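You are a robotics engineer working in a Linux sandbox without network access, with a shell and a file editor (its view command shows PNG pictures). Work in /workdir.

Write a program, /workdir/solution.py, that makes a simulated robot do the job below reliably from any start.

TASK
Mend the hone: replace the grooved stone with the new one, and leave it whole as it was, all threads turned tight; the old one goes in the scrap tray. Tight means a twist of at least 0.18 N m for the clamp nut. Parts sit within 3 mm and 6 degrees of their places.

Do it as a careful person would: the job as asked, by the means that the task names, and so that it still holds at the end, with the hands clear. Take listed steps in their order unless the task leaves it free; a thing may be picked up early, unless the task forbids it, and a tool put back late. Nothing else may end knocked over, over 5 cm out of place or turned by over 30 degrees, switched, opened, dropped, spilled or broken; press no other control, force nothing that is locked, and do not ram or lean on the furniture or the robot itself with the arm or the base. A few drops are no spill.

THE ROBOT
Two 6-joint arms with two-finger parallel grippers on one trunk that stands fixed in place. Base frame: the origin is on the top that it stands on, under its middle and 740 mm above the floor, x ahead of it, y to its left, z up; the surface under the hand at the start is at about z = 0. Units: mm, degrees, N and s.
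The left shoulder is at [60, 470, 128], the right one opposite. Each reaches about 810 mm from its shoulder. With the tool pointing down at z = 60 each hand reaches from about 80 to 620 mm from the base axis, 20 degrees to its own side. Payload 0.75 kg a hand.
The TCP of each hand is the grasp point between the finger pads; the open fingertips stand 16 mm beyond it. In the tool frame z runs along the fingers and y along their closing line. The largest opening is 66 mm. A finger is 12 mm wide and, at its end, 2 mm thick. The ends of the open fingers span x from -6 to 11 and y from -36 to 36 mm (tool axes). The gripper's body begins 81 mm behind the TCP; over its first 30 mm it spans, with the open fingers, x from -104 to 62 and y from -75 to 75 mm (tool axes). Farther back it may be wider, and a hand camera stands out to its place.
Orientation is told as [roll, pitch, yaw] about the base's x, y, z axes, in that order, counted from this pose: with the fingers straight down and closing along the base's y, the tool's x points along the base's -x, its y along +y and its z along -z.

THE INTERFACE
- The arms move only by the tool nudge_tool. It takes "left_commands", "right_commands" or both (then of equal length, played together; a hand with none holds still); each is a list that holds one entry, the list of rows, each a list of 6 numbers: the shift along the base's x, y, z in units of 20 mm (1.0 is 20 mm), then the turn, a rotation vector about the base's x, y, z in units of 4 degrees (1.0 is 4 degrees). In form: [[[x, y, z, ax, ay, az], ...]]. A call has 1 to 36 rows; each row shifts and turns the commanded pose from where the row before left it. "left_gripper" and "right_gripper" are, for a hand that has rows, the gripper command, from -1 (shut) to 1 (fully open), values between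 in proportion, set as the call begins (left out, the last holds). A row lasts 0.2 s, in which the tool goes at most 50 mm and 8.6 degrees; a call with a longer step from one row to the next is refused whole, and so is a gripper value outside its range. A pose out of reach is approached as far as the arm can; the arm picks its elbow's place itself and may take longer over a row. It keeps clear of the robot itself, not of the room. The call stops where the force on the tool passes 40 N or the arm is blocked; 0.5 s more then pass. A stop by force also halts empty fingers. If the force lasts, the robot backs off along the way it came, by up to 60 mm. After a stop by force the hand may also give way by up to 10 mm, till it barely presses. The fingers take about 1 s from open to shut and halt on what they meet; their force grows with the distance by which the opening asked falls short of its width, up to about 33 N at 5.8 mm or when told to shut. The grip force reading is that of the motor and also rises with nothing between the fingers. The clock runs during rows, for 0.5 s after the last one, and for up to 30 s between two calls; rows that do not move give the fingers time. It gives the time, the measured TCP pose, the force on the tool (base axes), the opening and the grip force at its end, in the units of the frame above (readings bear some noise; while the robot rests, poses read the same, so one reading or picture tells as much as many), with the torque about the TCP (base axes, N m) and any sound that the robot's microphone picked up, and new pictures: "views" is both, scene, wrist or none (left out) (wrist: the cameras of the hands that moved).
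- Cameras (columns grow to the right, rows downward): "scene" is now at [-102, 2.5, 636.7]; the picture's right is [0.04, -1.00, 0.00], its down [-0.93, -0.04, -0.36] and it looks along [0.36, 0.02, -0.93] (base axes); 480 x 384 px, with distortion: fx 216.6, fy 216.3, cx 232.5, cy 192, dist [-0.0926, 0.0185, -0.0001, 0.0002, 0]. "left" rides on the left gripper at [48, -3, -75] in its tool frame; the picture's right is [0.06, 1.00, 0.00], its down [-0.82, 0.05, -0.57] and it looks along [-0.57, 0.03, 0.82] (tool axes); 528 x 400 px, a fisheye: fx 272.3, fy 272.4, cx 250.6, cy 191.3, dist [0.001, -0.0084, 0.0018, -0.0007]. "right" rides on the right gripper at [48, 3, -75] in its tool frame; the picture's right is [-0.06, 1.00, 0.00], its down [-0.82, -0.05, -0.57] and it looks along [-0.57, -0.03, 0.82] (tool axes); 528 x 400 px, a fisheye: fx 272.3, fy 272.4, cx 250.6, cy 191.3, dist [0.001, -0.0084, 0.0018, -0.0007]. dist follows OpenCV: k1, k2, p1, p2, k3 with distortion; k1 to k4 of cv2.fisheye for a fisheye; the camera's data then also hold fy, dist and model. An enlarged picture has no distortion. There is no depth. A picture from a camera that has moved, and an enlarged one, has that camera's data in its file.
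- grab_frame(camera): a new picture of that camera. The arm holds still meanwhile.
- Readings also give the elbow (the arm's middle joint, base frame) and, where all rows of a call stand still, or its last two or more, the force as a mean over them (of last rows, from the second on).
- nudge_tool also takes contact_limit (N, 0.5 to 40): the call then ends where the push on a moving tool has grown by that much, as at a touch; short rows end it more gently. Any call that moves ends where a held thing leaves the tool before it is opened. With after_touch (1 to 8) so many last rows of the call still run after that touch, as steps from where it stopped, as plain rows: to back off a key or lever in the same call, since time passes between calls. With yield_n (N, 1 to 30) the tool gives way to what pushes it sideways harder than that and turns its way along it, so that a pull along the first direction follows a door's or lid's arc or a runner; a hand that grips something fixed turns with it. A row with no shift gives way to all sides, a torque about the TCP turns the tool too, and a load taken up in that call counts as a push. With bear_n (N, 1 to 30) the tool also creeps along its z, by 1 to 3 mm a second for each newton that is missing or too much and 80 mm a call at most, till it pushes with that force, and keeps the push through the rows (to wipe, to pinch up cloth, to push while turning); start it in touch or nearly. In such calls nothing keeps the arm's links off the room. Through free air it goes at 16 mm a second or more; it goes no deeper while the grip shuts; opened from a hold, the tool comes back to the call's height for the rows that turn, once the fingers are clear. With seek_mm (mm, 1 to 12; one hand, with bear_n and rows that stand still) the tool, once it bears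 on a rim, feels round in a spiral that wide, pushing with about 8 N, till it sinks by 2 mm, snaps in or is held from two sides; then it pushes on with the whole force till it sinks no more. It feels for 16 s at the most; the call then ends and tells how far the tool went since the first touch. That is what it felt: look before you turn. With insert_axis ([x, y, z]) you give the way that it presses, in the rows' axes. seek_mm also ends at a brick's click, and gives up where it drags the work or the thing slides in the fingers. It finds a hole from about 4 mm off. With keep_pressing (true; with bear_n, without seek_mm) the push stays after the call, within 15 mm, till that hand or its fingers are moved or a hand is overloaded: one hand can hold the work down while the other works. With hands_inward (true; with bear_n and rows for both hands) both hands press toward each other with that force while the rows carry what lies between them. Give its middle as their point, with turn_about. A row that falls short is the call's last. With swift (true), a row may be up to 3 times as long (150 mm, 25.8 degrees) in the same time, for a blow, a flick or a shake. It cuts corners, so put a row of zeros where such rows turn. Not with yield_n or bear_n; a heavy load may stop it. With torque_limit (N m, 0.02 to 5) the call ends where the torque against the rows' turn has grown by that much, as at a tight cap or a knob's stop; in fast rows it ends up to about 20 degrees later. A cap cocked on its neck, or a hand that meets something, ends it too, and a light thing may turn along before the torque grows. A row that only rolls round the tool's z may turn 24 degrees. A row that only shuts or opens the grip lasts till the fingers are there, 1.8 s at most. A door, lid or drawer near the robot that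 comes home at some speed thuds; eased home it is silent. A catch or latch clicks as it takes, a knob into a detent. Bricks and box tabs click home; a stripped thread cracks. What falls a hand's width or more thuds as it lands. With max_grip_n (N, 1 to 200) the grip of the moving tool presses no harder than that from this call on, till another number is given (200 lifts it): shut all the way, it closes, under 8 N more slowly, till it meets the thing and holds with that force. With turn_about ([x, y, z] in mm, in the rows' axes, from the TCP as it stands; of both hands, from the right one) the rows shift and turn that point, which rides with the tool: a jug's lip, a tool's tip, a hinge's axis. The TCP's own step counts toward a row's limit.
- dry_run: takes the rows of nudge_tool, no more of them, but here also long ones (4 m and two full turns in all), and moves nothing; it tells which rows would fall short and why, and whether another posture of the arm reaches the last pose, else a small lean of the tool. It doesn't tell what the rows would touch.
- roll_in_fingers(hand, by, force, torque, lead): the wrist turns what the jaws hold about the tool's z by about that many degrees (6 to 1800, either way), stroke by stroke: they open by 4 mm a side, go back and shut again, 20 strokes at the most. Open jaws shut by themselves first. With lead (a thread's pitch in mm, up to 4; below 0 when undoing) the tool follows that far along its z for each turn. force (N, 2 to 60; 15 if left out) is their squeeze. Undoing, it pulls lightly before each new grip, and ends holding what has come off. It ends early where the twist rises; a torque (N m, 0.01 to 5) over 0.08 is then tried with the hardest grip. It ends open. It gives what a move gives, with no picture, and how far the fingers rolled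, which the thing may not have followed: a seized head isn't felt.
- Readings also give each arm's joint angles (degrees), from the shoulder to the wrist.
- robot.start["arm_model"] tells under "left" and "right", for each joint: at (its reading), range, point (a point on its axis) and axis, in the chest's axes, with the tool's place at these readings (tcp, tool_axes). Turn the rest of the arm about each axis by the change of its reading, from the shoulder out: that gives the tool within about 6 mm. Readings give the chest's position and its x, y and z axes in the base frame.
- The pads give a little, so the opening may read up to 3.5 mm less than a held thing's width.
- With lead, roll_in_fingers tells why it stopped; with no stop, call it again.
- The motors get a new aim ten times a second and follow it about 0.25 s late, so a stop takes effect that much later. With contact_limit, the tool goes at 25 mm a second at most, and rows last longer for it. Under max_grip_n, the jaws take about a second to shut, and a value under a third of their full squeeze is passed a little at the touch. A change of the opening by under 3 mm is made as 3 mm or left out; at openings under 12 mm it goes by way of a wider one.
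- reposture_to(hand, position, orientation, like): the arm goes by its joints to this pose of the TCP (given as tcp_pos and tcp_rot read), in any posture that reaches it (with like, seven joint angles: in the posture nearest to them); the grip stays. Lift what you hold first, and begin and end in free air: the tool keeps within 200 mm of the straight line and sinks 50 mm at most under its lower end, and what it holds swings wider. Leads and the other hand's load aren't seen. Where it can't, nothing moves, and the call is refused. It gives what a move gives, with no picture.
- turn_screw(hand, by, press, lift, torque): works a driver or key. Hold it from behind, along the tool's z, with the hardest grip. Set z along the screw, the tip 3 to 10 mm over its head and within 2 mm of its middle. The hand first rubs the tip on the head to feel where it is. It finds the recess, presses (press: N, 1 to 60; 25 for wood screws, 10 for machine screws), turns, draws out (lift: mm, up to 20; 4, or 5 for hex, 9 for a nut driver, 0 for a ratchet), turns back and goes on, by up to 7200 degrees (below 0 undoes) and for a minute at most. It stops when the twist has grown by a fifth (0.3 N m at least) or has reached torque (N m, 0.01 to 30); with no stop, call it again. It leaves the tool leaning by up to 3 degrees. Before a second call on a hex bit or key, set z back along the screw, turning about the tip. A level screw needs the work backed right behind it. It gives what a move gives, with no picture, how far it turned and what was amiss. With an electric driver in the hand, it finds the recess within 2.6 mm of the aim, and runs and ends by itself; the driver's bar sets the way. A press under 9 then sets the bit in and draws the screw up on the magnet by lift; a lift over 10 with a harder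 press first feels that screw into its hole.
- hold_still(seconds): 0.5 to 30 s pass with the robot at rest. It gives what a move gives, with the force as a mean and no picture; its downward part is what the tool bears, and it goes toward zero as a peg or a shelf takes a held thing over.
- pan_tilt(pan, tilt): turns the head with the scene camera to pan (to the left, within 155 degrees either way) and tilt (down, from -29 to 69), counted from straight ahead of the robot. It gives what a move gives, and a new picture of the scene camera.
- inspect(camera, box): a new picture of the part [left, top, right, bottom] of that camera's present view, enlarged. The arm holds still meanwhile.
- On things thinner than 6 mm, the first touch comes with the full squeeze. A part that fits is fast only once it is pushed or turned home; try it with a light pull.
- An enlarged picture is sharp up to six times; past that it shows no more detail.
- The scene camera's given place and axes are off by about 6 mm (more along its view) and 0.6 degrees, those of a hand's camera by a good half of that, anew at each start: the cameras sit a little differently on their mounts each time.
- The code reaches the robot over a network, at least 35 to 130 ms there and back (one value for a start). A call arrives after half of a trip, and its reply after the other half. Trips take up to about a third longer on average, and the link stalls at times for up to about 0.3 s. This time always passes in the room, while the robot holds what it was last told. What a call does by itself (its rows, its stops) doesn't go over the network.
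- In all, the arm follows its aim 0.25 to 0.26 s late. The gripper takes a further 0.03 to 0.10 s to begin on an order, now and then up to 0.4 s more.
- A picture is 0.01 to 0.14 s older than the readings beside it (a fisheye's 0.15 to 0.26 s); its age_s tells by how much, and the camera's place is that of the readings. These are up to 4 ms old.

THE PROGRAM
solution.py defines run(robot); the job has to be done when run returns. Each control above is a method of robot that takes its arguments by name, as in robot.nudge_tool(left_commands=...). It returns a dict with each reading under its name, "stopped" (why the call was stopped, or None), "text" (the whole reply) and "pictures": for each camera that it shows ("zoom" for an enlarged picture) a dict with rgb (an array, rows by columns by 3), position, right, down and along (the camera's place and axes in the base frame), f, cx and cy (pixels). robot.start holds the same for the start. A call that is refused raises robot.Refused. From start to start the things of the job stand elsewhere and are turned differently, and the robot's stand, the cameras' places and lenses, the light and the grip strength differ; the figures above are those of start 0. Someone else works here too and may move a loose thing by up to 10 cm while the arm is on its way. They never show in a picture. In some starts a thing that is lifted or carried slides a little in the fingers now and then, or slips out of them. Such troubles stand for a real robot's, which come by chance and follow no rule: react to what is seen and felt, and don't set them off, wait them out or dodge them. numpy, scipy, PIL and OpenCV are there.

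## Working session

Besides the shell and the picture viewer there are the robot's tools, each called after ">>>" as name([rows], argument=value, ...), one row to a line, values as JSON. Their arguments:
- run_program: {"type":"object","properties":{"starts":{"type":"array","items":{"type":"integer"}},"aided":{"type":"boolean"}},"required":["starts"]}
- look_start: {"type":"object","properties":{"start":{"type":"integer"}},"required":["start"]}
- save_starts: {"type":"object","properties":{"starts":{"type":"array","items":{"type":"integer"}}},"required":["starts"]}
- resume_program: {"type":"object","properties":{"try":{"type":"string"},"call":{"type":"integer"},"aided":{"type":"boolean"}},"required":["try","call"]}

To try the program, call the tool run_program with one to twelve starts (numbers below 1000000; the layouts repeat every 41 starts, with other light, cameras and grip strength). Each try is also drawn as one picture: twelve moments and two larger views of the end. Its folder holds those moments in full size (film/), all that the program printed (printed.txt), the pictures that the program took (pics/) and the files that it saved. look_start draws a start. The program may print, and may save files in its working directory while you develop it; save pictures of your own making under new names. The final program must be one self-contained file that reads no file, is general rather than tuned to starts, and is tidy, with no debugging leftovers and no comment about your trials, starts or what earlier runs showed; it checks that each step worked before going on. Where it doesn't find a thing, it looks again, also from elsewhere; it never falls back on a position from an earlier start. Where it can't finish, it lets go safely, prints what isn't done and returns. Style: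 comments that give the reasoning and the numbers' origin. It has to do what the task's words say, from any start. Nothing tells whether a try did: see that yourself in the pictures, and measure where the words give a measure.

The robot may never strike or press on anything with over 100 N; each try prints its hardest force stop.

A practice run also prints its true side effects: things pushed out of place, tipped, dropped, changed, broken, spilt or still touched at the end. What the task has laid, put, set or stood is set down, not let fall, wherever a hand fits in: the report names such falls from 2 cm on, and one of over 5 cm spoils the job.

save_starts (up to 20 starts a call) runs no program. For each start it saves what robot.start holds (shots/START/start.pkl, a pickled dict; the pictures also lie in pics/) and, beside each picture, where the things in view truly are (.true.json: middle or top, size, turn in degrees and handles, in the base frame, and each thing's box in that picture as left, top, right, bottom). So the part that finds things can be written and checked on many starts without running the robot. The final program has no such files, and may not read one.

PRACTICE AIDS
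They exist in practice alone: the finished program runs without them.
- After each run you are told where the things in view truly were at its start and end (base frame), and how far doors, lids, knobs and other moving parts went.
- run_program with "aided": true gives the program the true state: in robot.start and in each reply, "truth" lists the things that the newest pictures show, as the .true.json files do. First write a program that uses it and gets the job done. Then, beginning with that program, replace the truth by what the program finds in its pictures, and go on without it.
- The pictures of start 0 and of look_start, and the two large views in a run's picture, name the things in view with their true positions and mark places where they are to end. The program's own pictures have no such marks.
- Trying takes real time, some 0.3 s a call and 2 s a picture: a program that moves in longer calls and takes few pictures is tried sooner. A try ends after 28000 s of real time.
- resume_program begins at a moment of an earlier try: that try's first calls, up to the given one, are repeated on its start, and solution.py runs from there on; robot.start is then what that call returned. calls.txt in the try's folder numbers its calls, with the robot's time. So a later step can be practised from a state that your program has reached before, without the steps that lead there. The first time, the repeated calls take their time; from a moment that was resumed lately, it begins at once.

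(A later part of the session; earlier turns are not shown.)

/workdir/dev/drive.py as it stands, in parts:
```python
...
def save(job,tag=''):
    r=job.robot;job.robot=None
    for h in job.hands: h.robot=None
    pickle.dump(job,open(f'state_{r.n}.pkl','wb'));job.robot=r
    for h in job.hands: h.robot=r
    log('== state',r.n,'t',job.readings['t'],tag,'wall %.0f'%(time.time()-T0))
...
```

>>> run_program(starts=[300,301,302,303,304,305,306,307,308,309,310,311], aided=false)

```text
start 300: the program ran to its end; ended at 704 s after 426 calls; force stops 0; side effects: none; picture: runs/052_start300/film.png
truly, at the start (base frame, mm): new stone middle [154.0, 276.0, 13.0], turned 17.0 degrees; stone clamp middle [145.0, -1.0, 45.0], turned -90.0 degrees; clamp nut middle [145.0, -9.0, 59.0], turned -90.0 degrees; grooved stone middle [145.0, 75.0, 25.0], turned -90.0 degrees; tray top [172.0, -233.0, 4.0], turned -120.0 degrees; honing leaflet middle [437.0, 106.0, 133.0], turned -81.0 degrees; scrap tray middle [172.0, -233.0, 13.0], turned -120.0 degrees
truly, at the end (base frame, mm): new stone middle [146.0, 74.0, 25.0], turned 90.0 degrees; stone clamp middle [145.0, 0.0, 45.0], turned -90.0 degrees; clamp nut middle [145.0, -9.0, 59.0], turned 125.0 degrees; grooved stone middle [171.0, -233.0, 17.0], turned -115.0 degrees; tray top [172.0, -233.0, 4.0], turned -120.0 degrees; scrap tray middle [172.0, -233.0, 13.0], turned -120.0 degrees; middling rawhide disc middle [205.0, -650.0, 7.0], turned -90.0 degrees; wide brass plate middle [115.0, -650.0, 4.0], turned -90.0 degrees; steel spacer middle [25.0, -650.0, 4.0], turned -90.0 degrees; honing leaflet middle [437.0, 106.0, 133.0], turned -81.0 degrees; smallest rawhide disc middle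 [115.0, -740.0, 7.0], turned -90.0 degrees
Trying to put the clamp on: the right arm was stopped (stopped in row 12 (right hand): the held thing left the tool; the commanded pose is now the measured one).
The nut bore a twist of 0.34 N m, as read.
The hone is mended.

start 301: the program ran to its end; ended at 884 s after 570 calls; force stops 0; side effects: none; picture: runs/052_start301/film.png
truly, at the start (base frame, mm): new stone middle [181.0, 287.0, 13.0], turned -98.0 degrees; stone clamp middle [95.0, -1.0, 45.0], turned -90.0 degrees; clamp nut middle [95.0, -9.0, 59.0], turned -90.0 degrees; grooved stone middle [95.0, 75.0, 25.0], turned -90.0 degrees; tray top [176.0, -197.0, 4.0], turned -81.0 degrees; honing leaflet middle [341.0, 145.0, 133.0], turned -86.0 degrees; scrap tray middle [176.0, -197.0, 13.0], turned -81.0 degrees
truly, at the end (base frame, mm): new stone middle [96.0, 74.0, 25.0], turned -90.0 degrees; stone clamp middle [95.0, -1.0, 45.0], turned -91.0 degrees; clamp nut middle [95.0, -9.0, 59.0], turned 34.0 degrees; grooved stone middle [176.0, -197.0, 17.0], turned -84.0 degrees; tray top [176.0, -197.0, 4.0], turned -81.0 degrees; honing leaflet middle [341.0, 145.0, 133.0], turned -86.0 degrees; middling rawhide disc middle [155.0, -650.0, 7.0], turned -90.0 degrees; scrap tray middle [176.0, -197.0, 13.0], turned -81.0 degrees; wide brass plate middle [65.0, -650.0, 4.0], turned -90.0 degrees; smallest rawhide disc middle [65.0, -740.0, 7.0], turned -90.0 degrees
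Trying to scrap the grooved stone: the right arm was stopped (stopped in row 8 (right hand): the held thing left the tool; the commanded pose is now the measured one).
Trying to scrap the grooved stone: the right arm was stopped (stopped in row 7 (right hand): the held thing left the tool; the commanded pose is now the measured one).
The nut bore a twist of 0.32 N m, as read.
The hone is mended.

start 302: the program ran to its end; ended at 655 s after 398 calls; force stops 0; side effects: none; picture: runs/052_start302/film.png
truly, at the start (base frame, mm): new stone middle [249.0, 267.0, 13.0], turned 88.0 degrees; stone clamp middle [145.0, -1.0, 45.0], turned -90.0 degrees; clamp nut middle [145.0, -9.0, 59.0], turned -90.0 degrees; grooved stone middle [145.0, 75.0, 25.0], turned -90.0 degrees; tray top [40.0, -200.0, 4.0], turned -112.0 degrees; honing leaflet middle [428.0, 40.0, 133.0], turned -90.0 degrees; scrap tray middle [40.0, -200.0, 13.0], turned -112.0 degrees
truly, at the end (base frame, mm): new stone middle [146.0, 74.0, 25.0], turned 90.0 degrees; stone clamp middle [145.0, 0.0, 45.0], turned -90.0 degrees; clamp nut middle [145.0, -9.0, 59.0], turned 169.0 degrees; grooved stone middle [45.0, -202.0, 17.0], turned -114.0 degrees; tray top [40.0, -200.0, 4.0], turned -112.0 degrees; middling rawhide disc middle [205.0, -650.0, 7.0], turned -90.0 degrees; wide brass plate middle [115.0, -650.0, 4.0], turned -90.0 degrees; steel spacer middle [25.0, -650.0, 4.0], turned -90.0 degrees; scrap tray middle [40.0, -200.0, 13.0], turned -112.0 degrees; smallest rawhide disc middle [115.0, -740.0, 7.0], turned -90.0 degrees
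The nut bore a twist of 0.39 N m, as read.
The hone is mended.

start 303: the program ran to its end; ended at 664 s after 401 calls; force stops 0; side effects: none; picture: runs/052_start303/film.png
truly, at the start (base frame, mm): new stone middle [177.0, 291.0, 13.0], turned 172.0 degrees; stone clamp middle [145.0, -1.0, 45.0], turned -90.0 degrees; clamp nut middle [145.0, -9.0, 59.0], turned -90.0 degrees; grooved stone middle [145.0, 75.0, 25.0], turned -90.0 degrees; tray top [109.0, -252.0, 4.0], turned -56.0 degrees; honing leaflet middle [403.0, 72.0, 133.0], turned -89.0 degrees; scrap tray middle [109.0, -252.0, 13.0], turned -56.0 degrees
truly, at the end (base frame, mm): new stone middle [146.0, 74.0, 25.0], turned 90.0 degrees; stone clamp middle [145.0, -1.0, 45.0], turned -90.0 degrees; clamp nut middle [145.0, -9.0, 59.0], turned 119.0 degrees; grooved stone middle [110.0, -261.0, 17.0], turned -51.0 degrees; tray top [109.0, -252.0, 4.0], turned -56.0 degrees; middling rawhide disc middle [205.0, -650.0, 7.0], turned -90.0 degrees; scrap tray middle [109.0, -252.0, 13.0], turned -56.0 degrees; wide brass plate middle [115.0, -650.0, 4.0], turned -90.0 degrees; steel spacer middle [25.0, -650.0, 4.0], turned -90.0 degrees; smallest rawhide disc middle [115.0, -740.0, 7.0], turned -90.0 degrees; honing leaflet middle [403.0, 72.0, 133.0], turned -89.0 degrees
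Trying to put the clamp on: the right arm was stopped (stopped in row 7 (right hand): the held thing left the tool; the commanded pose is now the measured one).
The nut bore a twist of 0.30 N m, as read.
The hone is mended.

start 304: the program ran to its end; ended at 682 s after 388 calls; force stops 0; side effects: none; picture: runs/052_start304/film.png
truly, at the start (base frame, mm): new stone middle [49.0, 219.0, 13.0], turned 178.0 degrees; stone clamp middle [145.0, -1.0, 45.0], turned -90.0 degrees; clamp nut middle [145.0, -9.0, 59.0], turned -90.0 degrees; grooved stone middle [145.0, 75.0, 25.0], turned -90.0 degrees; tray top [152.0, -186.0, 4.0], turned -87.0 degrees; honing leaflet middle [414.0, 14.0, 133.0], turned -105.0 degrees; scrap tray middle [152.0, -186.0, 13.0], turned -87.0 degrees
truly, at the end (base frame, mm): new stone middle [145.0, 74.0, 25.0], turned -90.0 degrees; stone clamp middle [145.0, 0.0, 45.0], turned -90.0 degrees; clamp nut middle [145.0, -9.0, 59.0], turned 139.0 degrees; grooved stone middle [155.0, -182.0, 17.0], turned -90.0 degrees; tray top [152.0, -186.0, 4.0], turned -87.0 degrees; middling rawhide disc middle [205.0, -650.0, 7.0], turned -90.0 degrees; wide brass plate middle [115.0, -650.0, 4.0], turned -90.0 degrees; scrap tray middle [152.0, -186.0, 13.0], turned -87.0 degrees; steel spacer middle [25.0, -650.0, 4.0], turned -90.0 degrees; smallest rawhide disc middle [115.0, -740.0, 7.0], turned -90.0 degrees
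The nut bore a twist of 0.34 N m, as read.
The hone is mended.

start 305: the program ran to its end; ended at 664 s after 409 calls; force stops 0; side effects: none; picture: runs/052_start305/film.png
truly, at the start (base frame, mm): new stone middle [172.0, 282.0, 13.0], turned 60.0 degrees; stone clamp middle [145.0, -1.0, 45.0], turned -90.0 degrees; clamp nut middle [145.0, -9.0, 59.0], turned -90.0 degrees; grooved stone middle [145.0, 75.0, 25.0], turned -90.0 degrees; tray top [231.0, -240.0, 4.0], turned -72.0 degrees; honing leaflet middle [453.0, 113.0, 133.0], turned -91.0 degrees; scrap tray middle [231.0, -240.0, 13.0], turned -72.0 degrees
truly, at the end (base frame, mm): new stone middle [146.0, 74.0, 25.0], turned 90.0 degrees; stone clamp middle [145.0, 0.0, 45.0], turned -91.0 degrees; clamp nut middle [145.0, -9.0, 59.0], turned 135.0 degrees; grooved stone middle [241.0, -245.0, 17.0], turned -75.0 degrees; tray top [231.0, -240.0, 4.0], turned -72.0 degrees; scrap tray middle [231.0, -240.0, 13.0], turned -72.0 degrees; middling rawhide disc middle [205.0, -650.0, 7.0], turned -90.0 degrees; wide brass plate middle [115.0, -650.0, 4.0], turned -90.0 degrees; steel spacer middle [25.0, -650.0, 4.0], turned -90.0 degrees; honing leaflet middle [453.0, 113.0, 133.0], turned -91.0 degrees; smallest rawhide disc middle [115.0, -740.0, 7.0], turned -90.0 degrees
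The nut bore a twist of 0.34 N m, as read.
The hone is mended.

start 306: the program ran to its end; ended at 642 s after 407 calls; force stops 0; side effects: none; picture: runs/052_start306/film.png
truly, at the start (base frame, mm): new stone middle [195.0, 309.0, 13.0], turned -87.0 degrees; stone clamp middle [145.0, -1.0, 45.0], turned -90.0 degrees; clamp nut middle [145.0, -9.0, 59.0], turned -90.0 degrees; grooved stone middle [145.0, 75.0, 25.0], turned -90.0 degrees; tray top [215.0, -237.0, 4.0], turned -110.0 degrees; honing leaflet middle [448.0, -3.0, 133.0], turned -94.0 degrees; scrap tray middle [215.0, -237.0, 13.0], turned -110.0 degrees
truly, at the end (base frame, mm): new stone middle [146.0, 75.0, 25.0], turned -90.0 degrees; stone clamp middle [145.0, 0.0, 45.0], turned -90.0 degrees; clamp nut middle [145.0, -9.0, 59.0], turned 124.0 degrees; grooved stone middle [222.0, -246.0, 17.0], turned -108.0 degrees; tray top [215.0, -237.0, 4.0], turned -110.0 degrees; scrap tray middle [215.0, -237.0, 13.0], turned -110.0 degrees; middling rawhide disc middle [205.0, -650.0, 7.0], turned -90.0 degrees; wide brass plate middle [115.0, -650.0, 4.0], turned -90.0 degrees; steel spacer middle [25.0, -650.0, 4.0], turned -90.0 degrees; smallest rawhide disc middle [115.0, -740.0, 7.0], turned -90.0 degrees
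The nut bore a twist of 0.38 N m, as read.
The hone is mended.

start 307: the program ran to its end; ended at 701 s after 442 calls; force stops 0; side effects: none; picture: runs/052_start307/film.png
truly, at the start (base frame, mm): new stone middle [163.0, 260.0, 13.0], turned 161.0 degrees; stone clamp middle [145.0, -1.0, 45.0], turned -90.0 degrees; clamp nut middle [145.0, -9.0, 59.0], turned -90.0 degrees; grooved stone middle [145.0, 75.0, 25.0], turned -90.0 degrees; tray top [205.0, -232.0, 4.0], turned -115.0 degrees; honing leaflet middle [438.0, 52.0, 133.0], turned -84.0 degrees; scrap tray middle [205.0, -232.0, 13.0], turned -115.0 degrees
truly, at the end (base frame, mm): new stone middle [145.0, 75.0, 25.0], turned 90.0 degrees; stone clamp middle [145.0, 0.0, 45.0], turned -91.0 degrees; clamp nut middle [145.0, -9.0, 59.0], turned 140.0 degrees; grooved stone middle [212.0, -227.0, 17.0], turned -116.0 degrees; tray top [205.0, -232.0, 4.0], turned -115.0 degrees; scrap tray middle [205.0, -232.0, 13.0], turned -115.0 degrees; middling rawhide disc middle [205.0, -650.0, 7.0], turned -90.0 degrees; wide brass plate middle [115.0, -650.0, 4.0], turned -90.0 degrees; steel spacer middle [25.0, -650.0, 4.0], turned -90.0 degrees; smallest rawhide disc middle [115.0, -740.0, 7.0], turned -90.0 degrees
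The nut bore a twist of 0.34 N m, as read.
The hone is mended.

start 308: the program ran to its end; ended at 647 s after 410 calls; force stops 0; side effects: none; picture: runs/052_start308/film.png
truly, at the start (base frame, mm): new stone middle [215.0, 270.0, 13.0], turned -85.0 degrees; stone clamp middle [145.0, -1.0, 45.0], turned -90.0 degrees; clamp nut middle [145.0, -9.0, 59.0], turned -90.0 degrees; grooved stone middle [145.0, 75.0, 25.0], turned -90.0 degrees; tray top [98.0, -166.0, 4.0], turned -87.0 degrees; honing leaflet middle [401.0, 100.0, 133.0], turned -80.0 degrees; scrap tray middle [98.0, -166.0, 13.0], turned -87.0 degrees
truly, at the end (base frame, mm): new stone middle [146.0, 74.0, 25.0], turned -90.0 degrees; stone clamp middle [145.0, -1.0, 45.0], turned -91.0 degrees; clamp nut middle [145.0, -9.0, 59.0], turned 121.0 degrees; grooved stone middle [99.0, -169.0, 17.0], turned -92.0 degrees; tray top [98.0, -166.0, 4.0], turned -87.0 degrees; middling rawhide disc middle [205.0, -650.0, 7.0], turned -90.0 degrees; wide brass plate middle [115.0, -650.0, 4.0], turned -90.0 degrees; scrap tray middle [98.0, -166.0, 13.0], turned -87.0 degrees; honing leaflet middle [401.0, 100.0, 133.0], turned -80.0 degrees; steel spacer middle [25.0, -650.0, 4.0], turned -90.0 degrees; smallest rawhide disc middle [115.0, -740.0, 7.0], turned -90.0 degrees
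The nut bore a twist of 0.37 N m, as read.
The hone is mended.

start 309: the program ran to its end; ended at 678 s after 429 calls; force stops 0; side effects: none; picture: runs/052_start309/film.png
truly, at the start (base frame, mm): new stone middle [246.0, 416.0, 13.0], turned 3.0 degrees; stone clamp middle [145.0, -1.0, 45.0], turned -90.0 degrees; clamp nut middle [145.0, -9.0, 59.0], turned -90.0 degrees; grooved stone middle [145.0, 75.0, 25.0], turned -90.0 degrees; tray top [193.0, -216.0, 4.0], turned -57.0 degrees; honing leaflet middle [458.0, 167.0, 133.0], turned -90.0 degrees; scrap tray middle [193.0, -216.0, 13.0], turned -57.0 degrees
truly, at the end (base frame, mm): new stone middle [146.0, 74.0, 25.0], turned -90.0 degrees; stone clamp middle [145.0, -1.0, 45.0], turned -90.0 degrees; clamp nut middle [145.0, -9.0, 59.0], turned 123.0 degrees; grooved stone middle [202.0, -218.0, 17.0], turned -51.0 degrees; tray top [193.0, -216.0, 4.0], turned -57.0 degrees; middling rawhide disc middle [205.0, -650.0, 7.0], turned -90.0 degrees; scrap tray middle [193.0, -216.0, 13.0], turned -57.0 degrees; wide brass plate middle [115.0, -650.0, 4.0], turned -90.0 degrees; honing leaflet middle [458.0, 167.0, 133.0], turned -90.0 degrees; steel spacer middle [25.0, -650.0, 4.0], turned -90.0 degrees; smallest rawhide disc middle [115.0, -740.0, 7.0], turned -90.0 degrees
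Trying to take the clamp off: the right arm was stopped (stopped in row 9 (right hand): the held thing left the tool; the commanded pose is now the measured one).
Trying to scrap the grooved stone: the right arm was stopped (stopped in row 12 (right hand): the held thing left the tool; the commanded pose is now the measured one).
The nut bore a twist of 0.36 N m, as read.
The hone is mended.

start 310: the program ran to its end; ended at 606 s after 374 calls; force stops 0; side effects: none; picture: runs/052_start310/film.png
truly, at the start (base frame, mm): new stone middle [164.0, 267.0, 13.0], turned -145.0 degrees; stone clamp middle [145.0, -1.0, 45.0], turned -90.0 degrees; clamp nut middle [145.0, -9.0, 59.0], turned -90.0 degrees; grooved stone middle [145.0, 75.0, 25.0], turned -90.0 degrees; tray top [88.0, -245.0, 4.0], turned -120.0 degrees; honing leaflet middle [345.0, -57.0, 133.0], turned -87.0 degrees; scrap tray middle [88.0, -245.0, 13.0], turned -120.0 degrees
truly, at the end (base frame, mm): new stone middle [146.0, 74.0, 25.0], turned -90.0 degrees; stone clamp middle [145.0, -2.0, 45.0], turned -90.0 degrees; clamp nut middle [145.0, -9.0, 59.0], turned 115.0 degrees; grooved stone middle [86.0, -246.0, 17.0], turned -120.0 degrees; tray top [88.0, -245.0, 4.0], turned -120.0 degrees; middling rawhide disc middle [205.0, -650.0, 7.0], turned -90.0 degrees; scrap tray middle [88.0, -245.0, 13.0], turned -120.0 degrees; wide brass plate middle [115.0, -650.0, 4.0], turned -90.0 degrees; steel spacer middle [25.0, -650.0, 4.0], turned -90.0 degrees; honing leaflet middle [345.0, -57.0, 133.0], turned -87.0 degrees; smallest rawhide disc middle [115.0, -740.0, 7.0], turned -90.0 degrees
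The nut bore a twist of 0.36 N m, as read.
The hone is mended.

start 311: the program ran to its end; ended at 761 s after 481 calls; force stops 0; side effects: none; picture: runs/052_start311/film.png
truly, at the start (base frame, mm): new stone middle [293.0, 338.0, 13.0], turned 173.0 degrees; stone clamp middle [145.0, -1.0, 45.0], turned -90.0 degrees; clamp nut middle [145.0, -9.0, 59.0], turned -90.0 degrees; grooved stone middle [145.0, 75.0, 25.0], turned -90.0 degrees; tray top [139.0, -203.0, 4.0], turned -72.0 degrees; honing leaflet middle [374.0, 38.0, 133.0], turned -86.0 degrees; scrap tray middle [139.0, -203.0, 13.0], turned -72.0 degrees
truly, at the end (base frame, mm): new stone middle [146.0, 74.0, 25.0], turned 90.0 degrees; stone clamp middle [145.0, -1.0, 45.0], turned -90.0 degrees; clamp nut middle [145.0, -9.0, 59.0], turned -160.0 degrees; grooved stone middle [137.0, -195.0, 17.0], turned -69.0 degrees; tray top [139.0, -203.0, 4.0], turned -72.0 degrees; middling rawhide disc middle [205.0, -650.0, 7.0], turned -90.0 degrees; wide brass plate middle [115.0, -650.0, 4.0], turned -90.0 degrees; scrap tray middle [139.0, -203.0, 13.0], turned -72.0 degrees; steel spacer middle [25.0, -650.0, 4.0], turned -90.0 degrees; smallest rawhide disc middle [115.0, -740.0, 7.0], turned -90.0 degrees; honing leaflet middle [374.0, 38.0, 133.0], turned -86.0 degrees
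The nut bore a twist of 0.36 N m, as read.
The hone is mended.
```

```bash
cd /workdir && ls runs/052_start300 runs/052_start300/film && cat runs/052_start300/printed.txt | head
```

```text
runs/052_start300:
calls.txt
film
film.png
pics
printed.txt
solution.py

runs/052_start300/film:
00_0s.png
01_33s.png
02_60s.png
03_99s.png
04_142s.png
05_182s.png
06_222s.png
07_303s.png
08_448s.png
09_585s.png
10_650s.png
11_704s.png
Trying to put the clamp on: the right arm was stopped (stopped in row 12 (right hand): the held thing left the tool; the commanded pose is now the measured one).
The nut bore a twist of 0.34 N m, as read.
The hone is mended.
```

View /workdir/runs/052_start301/film.png

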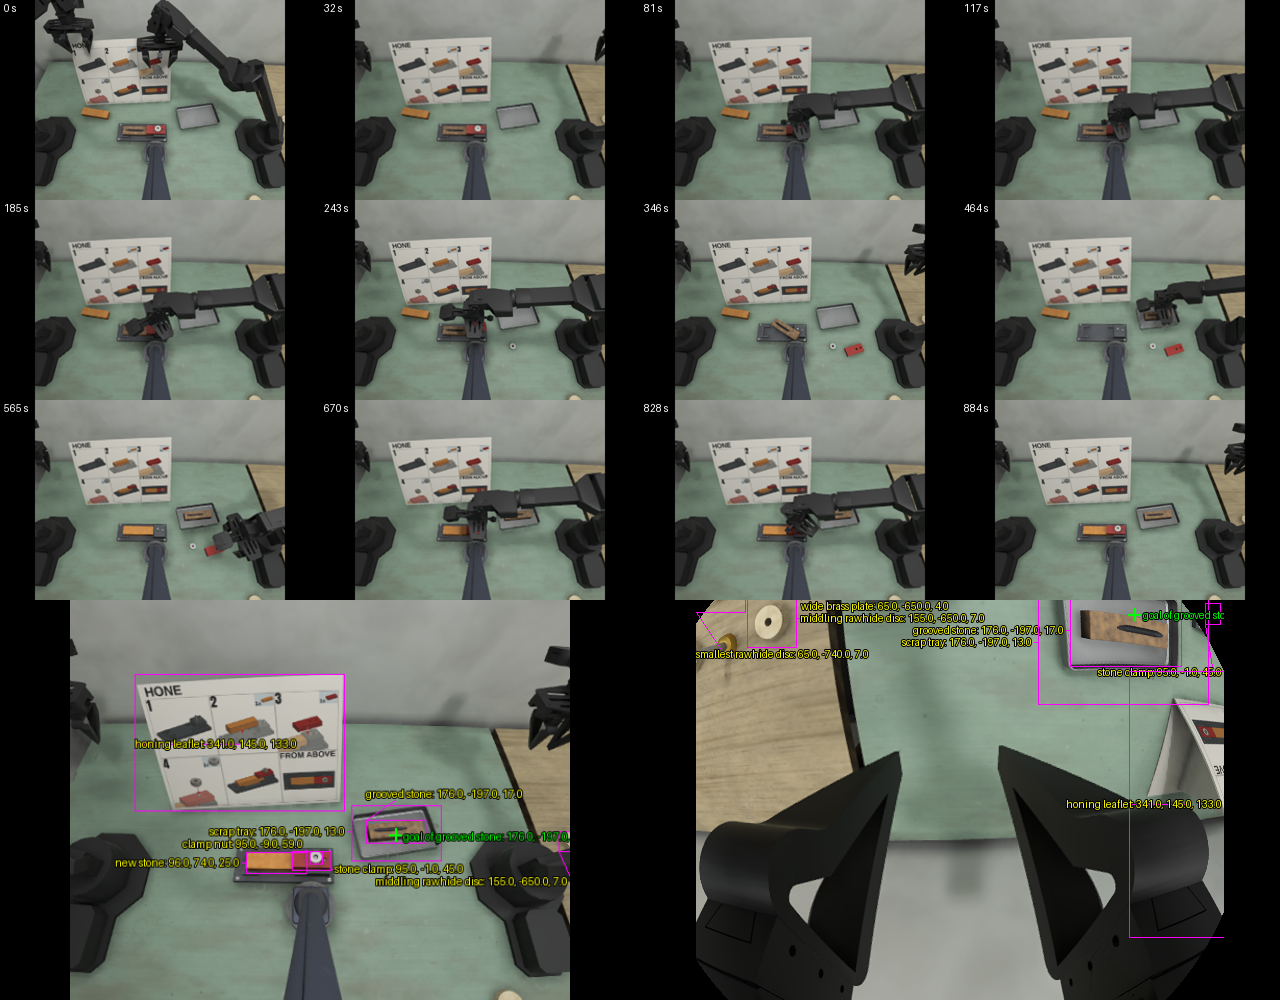

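```bash
cd /workdir && cat > dev/ends.py <<'E'
import sys,glob
from PIL import Image, ImageDraw
ds=sorted(glob.glob(f'/workdir/runs/{sys.argv[1]}_start*'))
W,H=400,300
im=Image.new('RGB',(W*4,H*((len(ds)+3)//4)))
for k,d in enumerate(ds):
    f=sorted(glob.glob(d+'/film/*.png'))[-1]
    a=Image.open(f).convert('RGB'); w,h=a.size
    a=a.crop((int(w*.22),int(h*.36),int(w*.88),int(h*.36)+int(w*.66*.75))).resize((W,H),Image.LANCZOS)
    ImageDraw.Draw(a).text((4,4),d.split('_')[-1],fill=(255,255,0))
    im.paste(a,(W*(k%4),H*(k//4)))
im.save('/workdir/pics/ends.png')
E
python3 dev/ends.py 052
```

```text
(no output)
```

View /workdir/pics/ends.png

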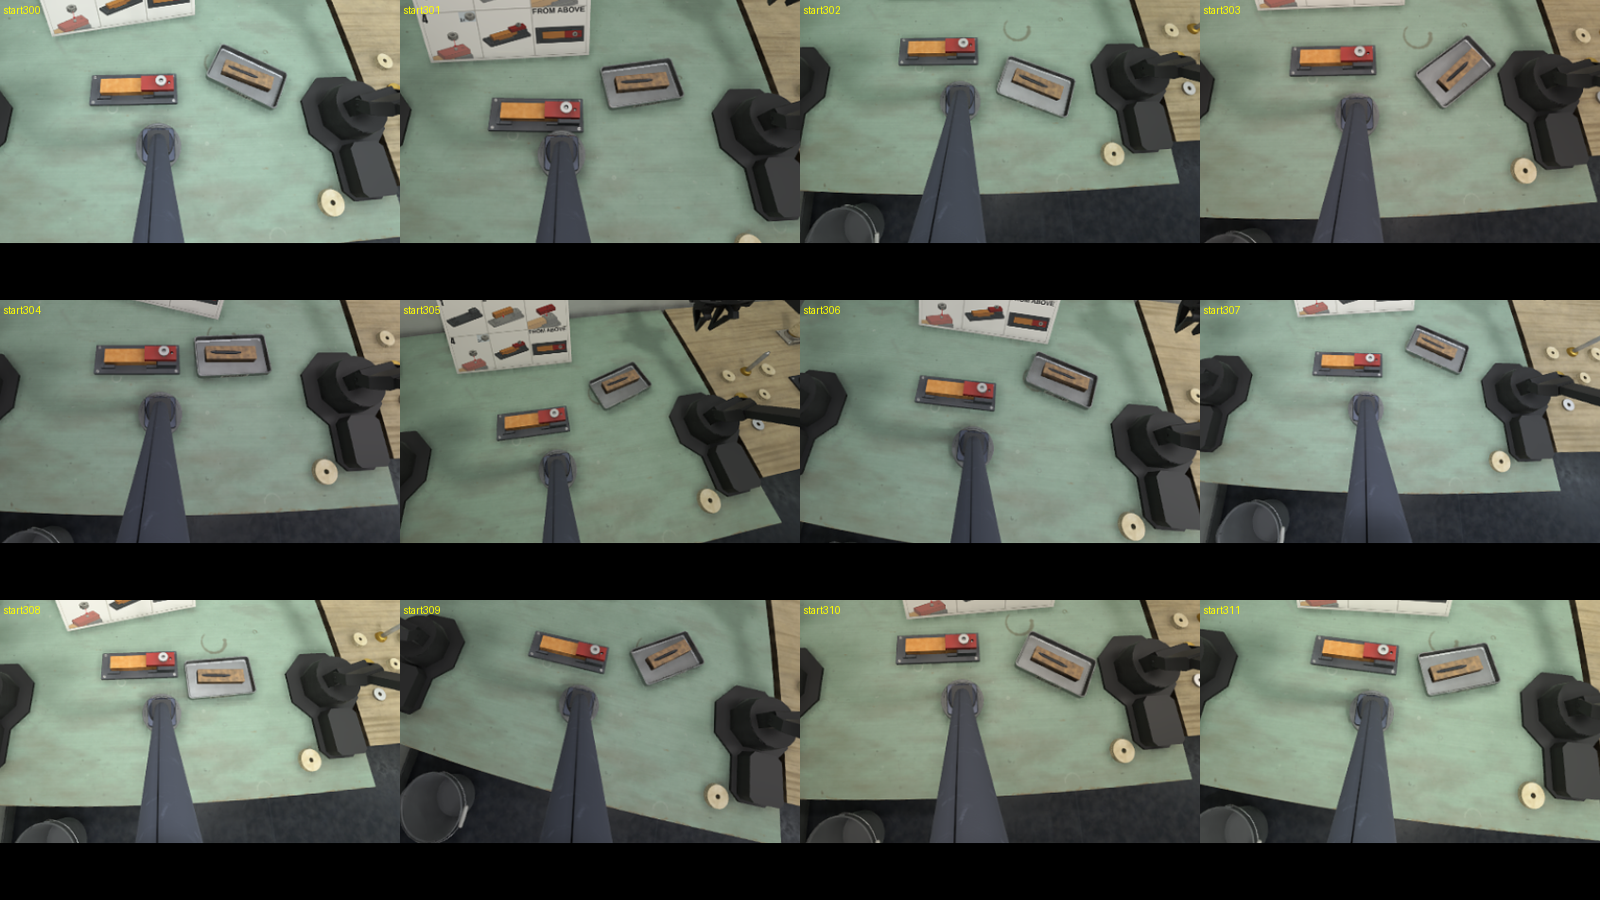

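>>> run_program(starts=[312,313,314,315,316,317,318,319,320,321,322,323], aided=false)

```text
start 312: the program ran to its end; ended at 1179 s after 629 calls; force stops 0; side effects: none; picture: runs/053_start312/film.png
truly, at the start (base frame, mm): new stone middle [199.0, 336.0, 13.0], turned 149.0 degrees; stone clamp middle [95.0, -1.0, 45.0], turned -90.0 degrees; clamp nut middle [95.0, -9.0, 59.0], turned -90.0 degrees; grooved stone middle [95.0, 75.0, 25.0], turned -90.0 degrees; tray top [111.0, -214.0, 4.0], turned -83.0 degrees; honing leaflet middle [405.0, 160.0, 133.0], turned -90.0 degrees; scrap tray middle [111.0, -214.0, 13.0], turned -83.0 degrees
truly, at the end (base frame, mm): new stone middle [96.0, 74.0, 25.0], turned 90.0 degrees; stone clamp middle [96.0, -2.0, 45.0], turned -92.0 degrees; clamp nut middle [95.0, -9.0, 59.0], turned -11.0 degrees; grooved stone middle [107.0, -210.0, 17.0], turned -83.0 degrees; tray top [111.0, -214.0, 4.0], turned -83.0 degrees; middling rawhide disc middle [155.0, -650.0, 7.0], turned -90.0 degrees; honing leaflet middle [406.0, 161.0, 133.0], turned -90.0 degrees; scrap tray middle [111.0, -214.0, 13.0], turned -83.0 degrees; wide brass plate middle [65.0, -650.0, 4.0], turned -90.0 degrees; steel spacer middle [-25.0, -650.0, 4.0], turned -90.0 degrees; smallest rawhide disc middle [65.0, -740.0, 7.0], turned -90.0 degrees
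Trying to take the nut off: the right arm was stopped (stopped in row 11 (right hand): the held thing left the tool; the commanded pose is now the measured one).
Trying to take the nut off: the nut is not to be found.
Trying to screw the nut on: the fingers do not get down beside the nut.
The nut bore a twist of 0.37 N m, as read.
The hone is mended.

start 313: the program ran to its end; ended at 654 s after 389 calls; force stops 0; side effects: none; picture: runs/053_start313/film.png
truly, at the start (base frame, mm): new stone middle [197.0, 304.0, 13.0], turned 117.0 degrees; stone clamp middle [145.0, -1.0, 45.0], turned -90.0 degrees; clamp nut middle [145.0, -9.0, 59.0], turned -90.0 degrees; grooved stone middle [145.0, 75.0, 25.0], turned -90.0 degrees; tray top [160.0, -216.0, 4.0], turned -79.0 degrees; honing leaflet middle [405.0, 155.0, 133.0], turned -100.0 degrees; scrap tray middle [160.0, -216.0, 13.0], turned -79.0 degrees
truly, at the end (base frame, mm): new stone middle [145.0, 75.0, 25.0], turned 90.0 degrees; stone clamp middle [144.0, -1.0, 45.0], turned -87.0 degrees; clamp nut middle [145.0, -9.0, 59.0], turned -149.0 degrees; grooved stone middle [166.0, -214.0, 17.0], turned -77.0 degrees; tray top [160.0, -216.0, 4.0], turned -79.0 degrees; middling rawhide disc middle [205.0, -650.0, 7.0], turned -90.0 degrees; scrap tray middle [160.0, -216.0, 13.0], turned -79.0 degrees; honing leaflet middle [405.0, 155.0, 133.0], turned -100.0 degrees; wide brass plate middle [115.0, -650.0, 4.0], turned -90.0 degrees; steel spacer middle [25.0, -650.0, 4.0], turned -90.0 degrees; smallest rawhide disc middle [115.0, -740.0, 7.0], turned -90.0 degrees
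The nut bore a twist of 0.34 N m, as read.
The hone is mended.

start 314: the program ran to its end; ended at 807 s after 515 calls; force stops 0; side effects: none; picture: runs/053_start314/film.png
truly, at the start (base frame, mm): new stone middle [147.0, -336.0, 13.0], turned -31.0 degrees; stone clamp middle [105.0, 51.0, 45.0], turned 90.0 degrees; clamp nut middle [105.0, 59.0, 59.0], turned 90.0 degrees; grooved stone middle [105.0, -25.0, 25.0], turned 90.0 degrees; tray top [60.0, 236.0, 4.0], turned 57.0 degrees; scrap tray middle [60.0, 236.0, 13.0], turned 57.0 degrees
truly, at the end (base frame, mm): new stone middle [104.0, -24.0, 25.0], turned -90.0 degrees; stone clamp middle [105.0, 50.0, 45.0], turned 90.0 degrees; clamp nut middle [105.0, 59.0, 59.0], turned 79.0 degrees; grooved stone middle [60.0, 234.0, 17.0], turned 55.0 degrees; tray top [60.0, 236.0, 4.0], turned 57.0 degrees; largest rawhide disc middle [385.0, 430.0, 7.0], turned 101.0 degrees; scrap tray middle [60.0, 236.0, 13.0], turned 57.0 degrees; steel spacer middle [225.0, 700.0, 4.0], turned 90.0 degrees; wide brass plate middle [135.0, 700.0, 4.0], turned 90.0 degrees; middling rawhide disc middle [45.0, 700.0, 7.0], turned 90.0 degrees
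The nut bore a twist of 0.33 N m, as read.
The hone is mended.

start 315: the program ran to its end; ended at 639 s after 398 calls; force stops 0; side effects: none; picture: runs/053_start315/film.png
truly, at the start (base frame, mm): new stone middle [179.0, 250.0, 13.0], turned -105.0 degrees; stone clamp middle [145.0, -1.0, 45.0], turned -90.0 degrees; clamp nut middle [145.0, -9.0, 59.0], turned -90.0 degrees; grooved stone middle [145.0, 75.0, 25.0], turned -90.0 degrees; tray top [199.0, -231.0, 4.0], turned -100.0 degrees; honing leaflet middle [435.0, 92.0, 133.0], turned -91.0 degrees; scrap tray middle [199.0, -231.0, 13.0], turned -100.0 degrees
truly, at the end (base frame, mm): new stone middle [146.0, 74.0, 25.0], turned -90.0 degrees; stone clamp middle [145.0, -1.0, 45.0], turned -90.0 degrees; clamp nut middle [145.0, -9.0, 59.0], turned 127.0 degrees; grooved stone middle [200.0, -225.0, 17.0], turned -107.0 degrees; tray top [199.0, -231.0, 4.0], turned -100.0 degrees; scrap tray middle [199.0, -231.0, 13.0], turned -100.0 degrees; middling rawhide disc middle [205.0, -650.0, 7.0], turned -90.0 degrees; wide brass plate middle [115.0, -650.0, 4.0], turned -90.0 degrees; steel spacer middle [25.0, -650.0, 4.0], turned -90.0 degrees; smallest rawhide disc middle [115.0, -740.0, 7.0], turned -90.0 degrees; honing leaflet middle [435.0, 92.0, 133.0], turned -91.0 degrees
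The nut bore a twist of 0.38 N m, as read.
The hone is mended.

start 316: the program ran to its end; ended at 773 s after 459 calls; force stops 0; side effects: none; picture: runs/053_start316/film.png
truly, at the start (base frame, mm): new stone middle [221.0, 273.0, 13.0], turned 180.0 degrees; stone clamp middle [145.0, -1.0, 45.0], turned -90.0 degrees; clamp nut middle [145.0, -9.0, 59.0], turned -90.0 degrees; grooved stone middle [145.0, 75.0, 25.0], turned -90.0 degrees; tray top [56.0, -171.0, 4.0], turned -101.0 degrees; honing leaflet middle [316.0, -65.0, 133.0], turned -86.0 degrees; scrap tray middle [56.0, -171.0, 13.0], turned -101.0 degrees
truly, at the end (base frame, mm): new stone middle [146.0, 76.0, 25.0], turned 90.0 degrees; stone clamp middle [145.0, -1.0, 45.0], turned -90.0 degrees; clamp nut middle [145.0, -9.0, 59.0], turned -154.0 degrees; grooved stone middle [65.0, -166.0, 17.0], turned -107.0 degrees; tray top [56.0, -171.0, 4.0], turned -101.0 degrees; middling rawhide disc middle [205.0, -650.0, 7.0], turned -90.0 degrees; wide brass plate middle [115.0, -650.0, 4.0], turned -90.0 degrees; steel spacer middle [25.0, -650.0, 4.0], turned -90.0 degrees; honing leaflet middle [316.0, -65.0, 133.0], turned -86.0 degrees; scrap tray middle [56.0, -171.0, 13.0], turned -101.0 degrees; smallest rawhide disc middle [115.0, -740.0, 7.0], turned -90.0 degrees
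Trying to put the clamp on: the right arm was stopped (stopped in row 9 (right hand): the held thing left the tool; the commanded pose is now the measured one).
The nut bore a twist of 0.33 N m, as read.
The hone is mended.

start 317: the program ran to its end; ended at 692 s after 433 calls; force stops 0; side effects: none; picture: runs/053_start317/film.png
truly, at the start (base frame, mm): new stone middle [104.0, 288.0, 13.0], turned 32.0 degrees; stone clamp middle [145.0, -1.0, 45.0], turned -90.0 degrees; clamp nut middle [145.0, -9.0, 59.0], turned -90.0 degrees; grooved stone middle [145.0, 75.0, 25.0], turned -90.0 degrees; tray top [114.0, -231.0, 4.0], turned -68.0 degrees; honing leaflet middle [426.0, 6.0, 133.0], turned -80.0 degrees; scrap tray middle [114.0, -231.0, 13.0], turned -68.0 degrees
truly, at the end (base frame, mm): new stone middle [145.0, 75.0, 25.0], turned 90.0 degrees; stone clamp middle [145.0, -1.0, 45.0], turned -91.0 degrees; clamp nut middle [145.0, -9.0, 59.0], turned 139.0 degrees; grooved stone middle [109.0, -228.0, 17.0], turned -72.0 degrees; tray top [114.0, -231.0, 4.0], turned -68.0 degrees; middling rawhide disc middle [205.0, -650.0, 7.0], turned -90.0 degrees; scrap tray middle [114.0, -231.0, 13.0], turned -68.0 degrees; wide brass plate middle [115.0, -650.0, 4.0], turned -90.0 degrees; steel spacer middle [25.0, -650.0, 4.0], turned -90.0 degrees; smallest rawhide disc middle [115.0, -740.0, 7.0], turned -90.0 degrees
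The nut bore a twist of 0.35 N m, as read.
The hone is mended.

start 318: the program ran to its end; ended at 2364 s after 809 calls; force stops 0; side effects: none; picture: runs/053_start318/film.png
truly, at the start (base frame, mm): new stone middle [31.0, 166.0, 13.0], turned -137.0 degrees; stone clamp middle [145.0, -1.0, 45.0], turned -90.0 degrees; clamp nut middle [145.0, -9.0, 59.0], turned -90.0 degrees; grooved stone middle [145.0, 75.0, 25.0], turned -90.0 degrees; tray top [138.0, -185.0, 4.0], turned -102.0 degrees; honing leaflet middle [376.0, -1.0, 133.0], turned -93.0 degrees; scrap tray middle [138.0, -185.0, 13.0], turned -102.0 degrees
truly, at the end (base frame, mm): new stone middle [146.0, 74.0, 25.0], turned -90.0 degrees; stone clamp middle [145.0, 0.0, 45.0], turned -90.0 degrees; clamp nut middle [145.0, -9.0, 59.0], turned -177.0 degrees; grooved stone middle [138.0, -183.0, 17.0], turned -105.0 degrees; tray top [138.0, -185.0, 4.0], turned -102.0 degrees; middling rawhide disc middle [205.0, -650.0, 7.0], turned -90.0 degrees; wide brass plate middle [115.0, -650.0, 4.0], turned -90.0 degrees; scrap tray middle [138.0, -185.0, 13.0], turned -102.0 degrees; steel spacer middle [25.0, -650.0, 4.0], turned -90.0 degrees; smallest rawhide disc middle [115.0, -740.0, 7.0], turned -90.0 degrees
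Trying to screw the nut on: the right arm was stopped (stopped in row 9 (right hand): the held thing left the tool; the commanded pose is now the measured one).
Trying to screw the nut on: the nut is not to be found.
Trying to screw the nut on: the nut is not to be found.
The nut bore a twist of 0.37 N m, as read.
The hone is mended.

start 319: the program ran to its end; ended at 803 s after 508 calls; force stops 0; side effects: none; picture: runs/053_start319/film.png
truly, at the start (base frame, mm): new stone middle [95.0, 258.0, 13.0], turned 35.0 degrees; stone clamp middle [145.0, -1.0, 45.0], turned -90.0 degrees; clamp nut middle [145.0, -9.0, 59.0], turned -90.0 degrees; grooved stone middle [145.0, 75.0, 25.0], turned -90.0 degrees; tray top [84.0, -251.0, 4.0], turned -100.0 degrees; honing leaflet middle [338.0, 160.0, 133.0], turned -83.0 degrees; scrap tray middle [84.0, -251.0, 13.0], turned -100.0 degrees
truly, at the end (base frame, mm): new stone middle [146.0, 74.0, 25.0], turned 90.0 degrees; stone clamp middle [145.0, -1.0, 45.0], turned -90.0 degrees; clamp nut middle [145.0, -9.0, 59.0], turned -118.0 degrees; grooved stone middle [86.0, -247.0, 17.0], turned -102.0 degrees; tray top [84.0, -251.0, 4.0], turned -100.0 degrees; honing leaflet middle [338.0, 160.0, 133.0], turned -83.0 degrees; middling rawhide disc middle [205.0, -650.0, 7.0], turned -90.0 degrees; scrap tray middle [84.0, -251.0, 13.0], turned -100.0 degrees; wide brass plate middle [115.0, -650.0, 4.0], turned -90.0 degrees; steel spacer middle [25.0, -650.0, 4.0], turned -90.0 degrees; smallest rawhide disc middle [115.0, -740.0, 7.0], turned -90.0 degrees
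Trying to lay the new stone in: the left arm was stopped (stopped in row 8 (left hand): the held thing left the tool; the commanded pose is now the measured one).
Trying to put the clamp on: the right arm was stopped (stopped in row 9 (right hand): the held thing left the tool; the commanded pose is now the measured one).
The nut bore a twist of 0.36 N m, as read.
The hone is mended.

start 320: the program ran to its end; ended at 651 s after 404 calls; force stops 0; side effects: none; picture: runs/053_start320/film.png
truly, at the start (base frame, mm): new stone middle [113.0, 279.0, 13.0], turned 94.0 degrees; stone clamp middle [145.0, -1.0, 45.0], turned -90.0 degrees; clamp nut middle [145.0, -9.0, 59.0], turned -90.0 degrees; grooved stone middle [145.0, 75.0, 25.0], turned -90.0 degrees; tray top [217.0, -190.0, 4.0], turned -81.0 degrees; honing leaflet middle [352.0, 174.0, 133.0], turned -81.0 degrees; scrap tray middle [217.0, -190.0, 13.0], turned -81.0 degrees
truly, at the end (base frame, mm): new stone middle [145.0, 75.0, 25.0], turned 91.0 degrees; stone clamp middle [145.0, 0.0, 45.0], turned -91.0 degrees; clamp nut middle [145.0, -9.0, 59.0], turned 120.0 degrees; grooved stone middle [220.0, -195.0, 17.0], turned -83.0 degrees; tray top [217.0, -190.0, 4.0], turned -81.0 degrees; honing leaflet middle [352.0, 174.0, 133.0], turned -81.0 degrees; middling rawhide disc middle [205.0, -650.0, 7.0], turned -90.0 degrees; scrap tray middle [217.0, -190.0, 13.0], turned -81.0 degrees; wide brass plate middle [115.0, -650.0, 4.0], turned -90.0 degrees; steel spacer middle [25.0, -650.0, 4.0], turned -90.0 degrees; smallest rawhide disc middle [115.0, -740.0, 7.0], turned -90.0 degrees
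The nut bore a twist of 0.39 N m, as read.
The hone is mended.

start 321: the program ran to its end; ended at 779 s after 489 calls; force stops 0; side effects: none; picture: runs/053_start321/film.png
truly, at the start (base frame, mm): new stone middle [-3.0, 203.0, 13.0], turned -120.0 degrees; stone clamp middle [145.0, -1.0, 45.0], turned -90.0 degrees; clamp nut middle [145.0, -9.0, 59.0], turned -90.0 degrees; grooved stone middle [145.0, 75.0, 25.0], turned -90.0 degrees; tray top [206.0, -232.0, 4.0], turned -70.0 degrees; honing leaflet middle [399.0, 138.0, 133.0], turned -78.0 degrees; scrap tray middle [206.0, -232.0, 13.0], turned -70.0 degrees
truly, at the end (base frame, mm): new stone middle [145.0, 74.0, 25.0], turned -90.0 degrees; stone clamp middle [145.0, 0.0, 45.0], turned -90.0 degrees; clamp nut middle [145.0, -9.0, 59.0], turned 118.0 degrees; grooved stone middle [216.0, -234.0, 17.0], turned -71.0 degrees; tray top [206.0, -232.0, 4.0], turned -70.0 degrees; scrap tray middle [206.0, -232.0, 13.0], turned -70.0 degrees; middling rawhide disc middle [205.0, -650.0, 7.0], turned -90.0 degrees; wide brass plate middle [115.0, -650.0, 4.0], turned -90.0 degrees; honing leaflet middle [399.0, 138.0, 133.0], turned -78.0 degrees; steel spacer middle [25.0, -650.0, 4.0], turned -90.0 degrees; smallest rawhide disc middle [115.0, -740.0, 7.0], turned -90.0 degrees
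Trying to screw the nut on: the nut misses the stud.
The nut bore a twist of 0.37 N m, as read.
The hone is mended.

start 322: the program ran to its end; ended at 682 s after 431 calls; force stops 0; side effects: none; picture: runs/053_start322/film.png
truly, at the start (base frame, mm): new stone middle [20.0, 231.0, 13.0], turned 150.0 degrees; stone clamp middle [145.0, -1.0, 45.0], turned -90.0 degrees; clamp nut middle [145.0, -9.0, 59.0], turned -90.0 degrees; grooved stone middle [145.0, 75.0, 25.0], turned -90.0 degrees; tray top [209.0, -215.0, 4.0], turned -61.0 degrees; honing leaflet middle [401.0, 183.0, 133.0], turned -90.0 degrees; scrap tray middle [209.0, -215.0, 13.0], turned -61.0 degrees
truly, at the end (base frame, mm): new stone middle [146.0, 74.0, 25.0], turned 90.0 degrees; stone clamp middle [145.0, -1.0, 45.0], turned -90.0 degrees; clamp nut middle [145.0, -9.0, 59.0], turned 111.0 degrees; grooved stone middle [218.0, -216.0, 17.0], turned -61.0 degrees; tray top [209.0, -215.0, 4.0], turned -61.0 degrees; scrap tray middle [209.0, -215.0, 13.0], turned -61.0 degrees; middling rawhide disc middle [205.0, -650.0, 7.0], turned -90.0 degrees; honing leaflet middle [401.0, 183.0, 133.0], turned -90.0 degrees; wide brass plate middle [115.0, -650.0, 4.0], turned -90.0 degrees; steel spacer middle [25.0, -650.0, 4.0], turned -90.0 degrees; smallest rawhide disc middle [115.0, -740.0, 7.0], turned -90.0 degrees
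The nut bore a twist of 0.35 N m, as read.
The hone is mended.

start 323: the program ran to its end; ended at 650 s after 389 calls; force stops 0; side effects: none; picture: runs/053_start323/film.png
truly, at the start (base frame, mm): new stone middle [245.0, 138.0, 13.0], turned -67.0 degrees; stone clamp middle [145.0, -1.0, 45.0], turned -90.0 degrees; clamp nut middle [145.0, -9.0, 59.0], turned -90.0 degrees; grooved stone middle [145.0, 75.0, 25.0], turned -90.0 degrees; tray top [75.0, -218.0, 4.0], turned -75.0 degrees; honing leaflet middle [460.0, 97.0, 133.0], turned -92.0 degrees; scrap tray middle [75.0, -218.0, 13.0], turned -75.0 degrees
truly, at the end (base frame, mm): new stone middle [145.0, 75.0, 25.0], turned -90.0 degrees; stone clamp middle [145.0, 0.0, 45.0], turned -90.0 degrees; clamp nut middle [145.0, -9.0, 59.0], turned 133.0 degrees; grooved stone middle [74.0, -225.0, 17.0], turned -74.0 degrees; tray top [75.0, -218.0, 4.0], turned -75.0 degrees; middling rawhide disc middle [205.0, -650.0, 7.0], turned -90.0 degrees; wide brass plate middle [115.0, -650.0, 4.0], turned -90.0 degrees; scrap tray middle [75.0, -218.0, 13.0], turned -75.0 degrees; steel spacer middle [25.0, -650.0, 4.0], turned -90.0 degrees; smallest rawhide disc middle [115.0, -740.0, 7.0], turned -90.0 degrees; honing leaflet middle [460.0, 97.0, 133.0], turned -92.0 degrees
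The nut bore a twist of 0.37 N m, as read.
The hone is mended.
```

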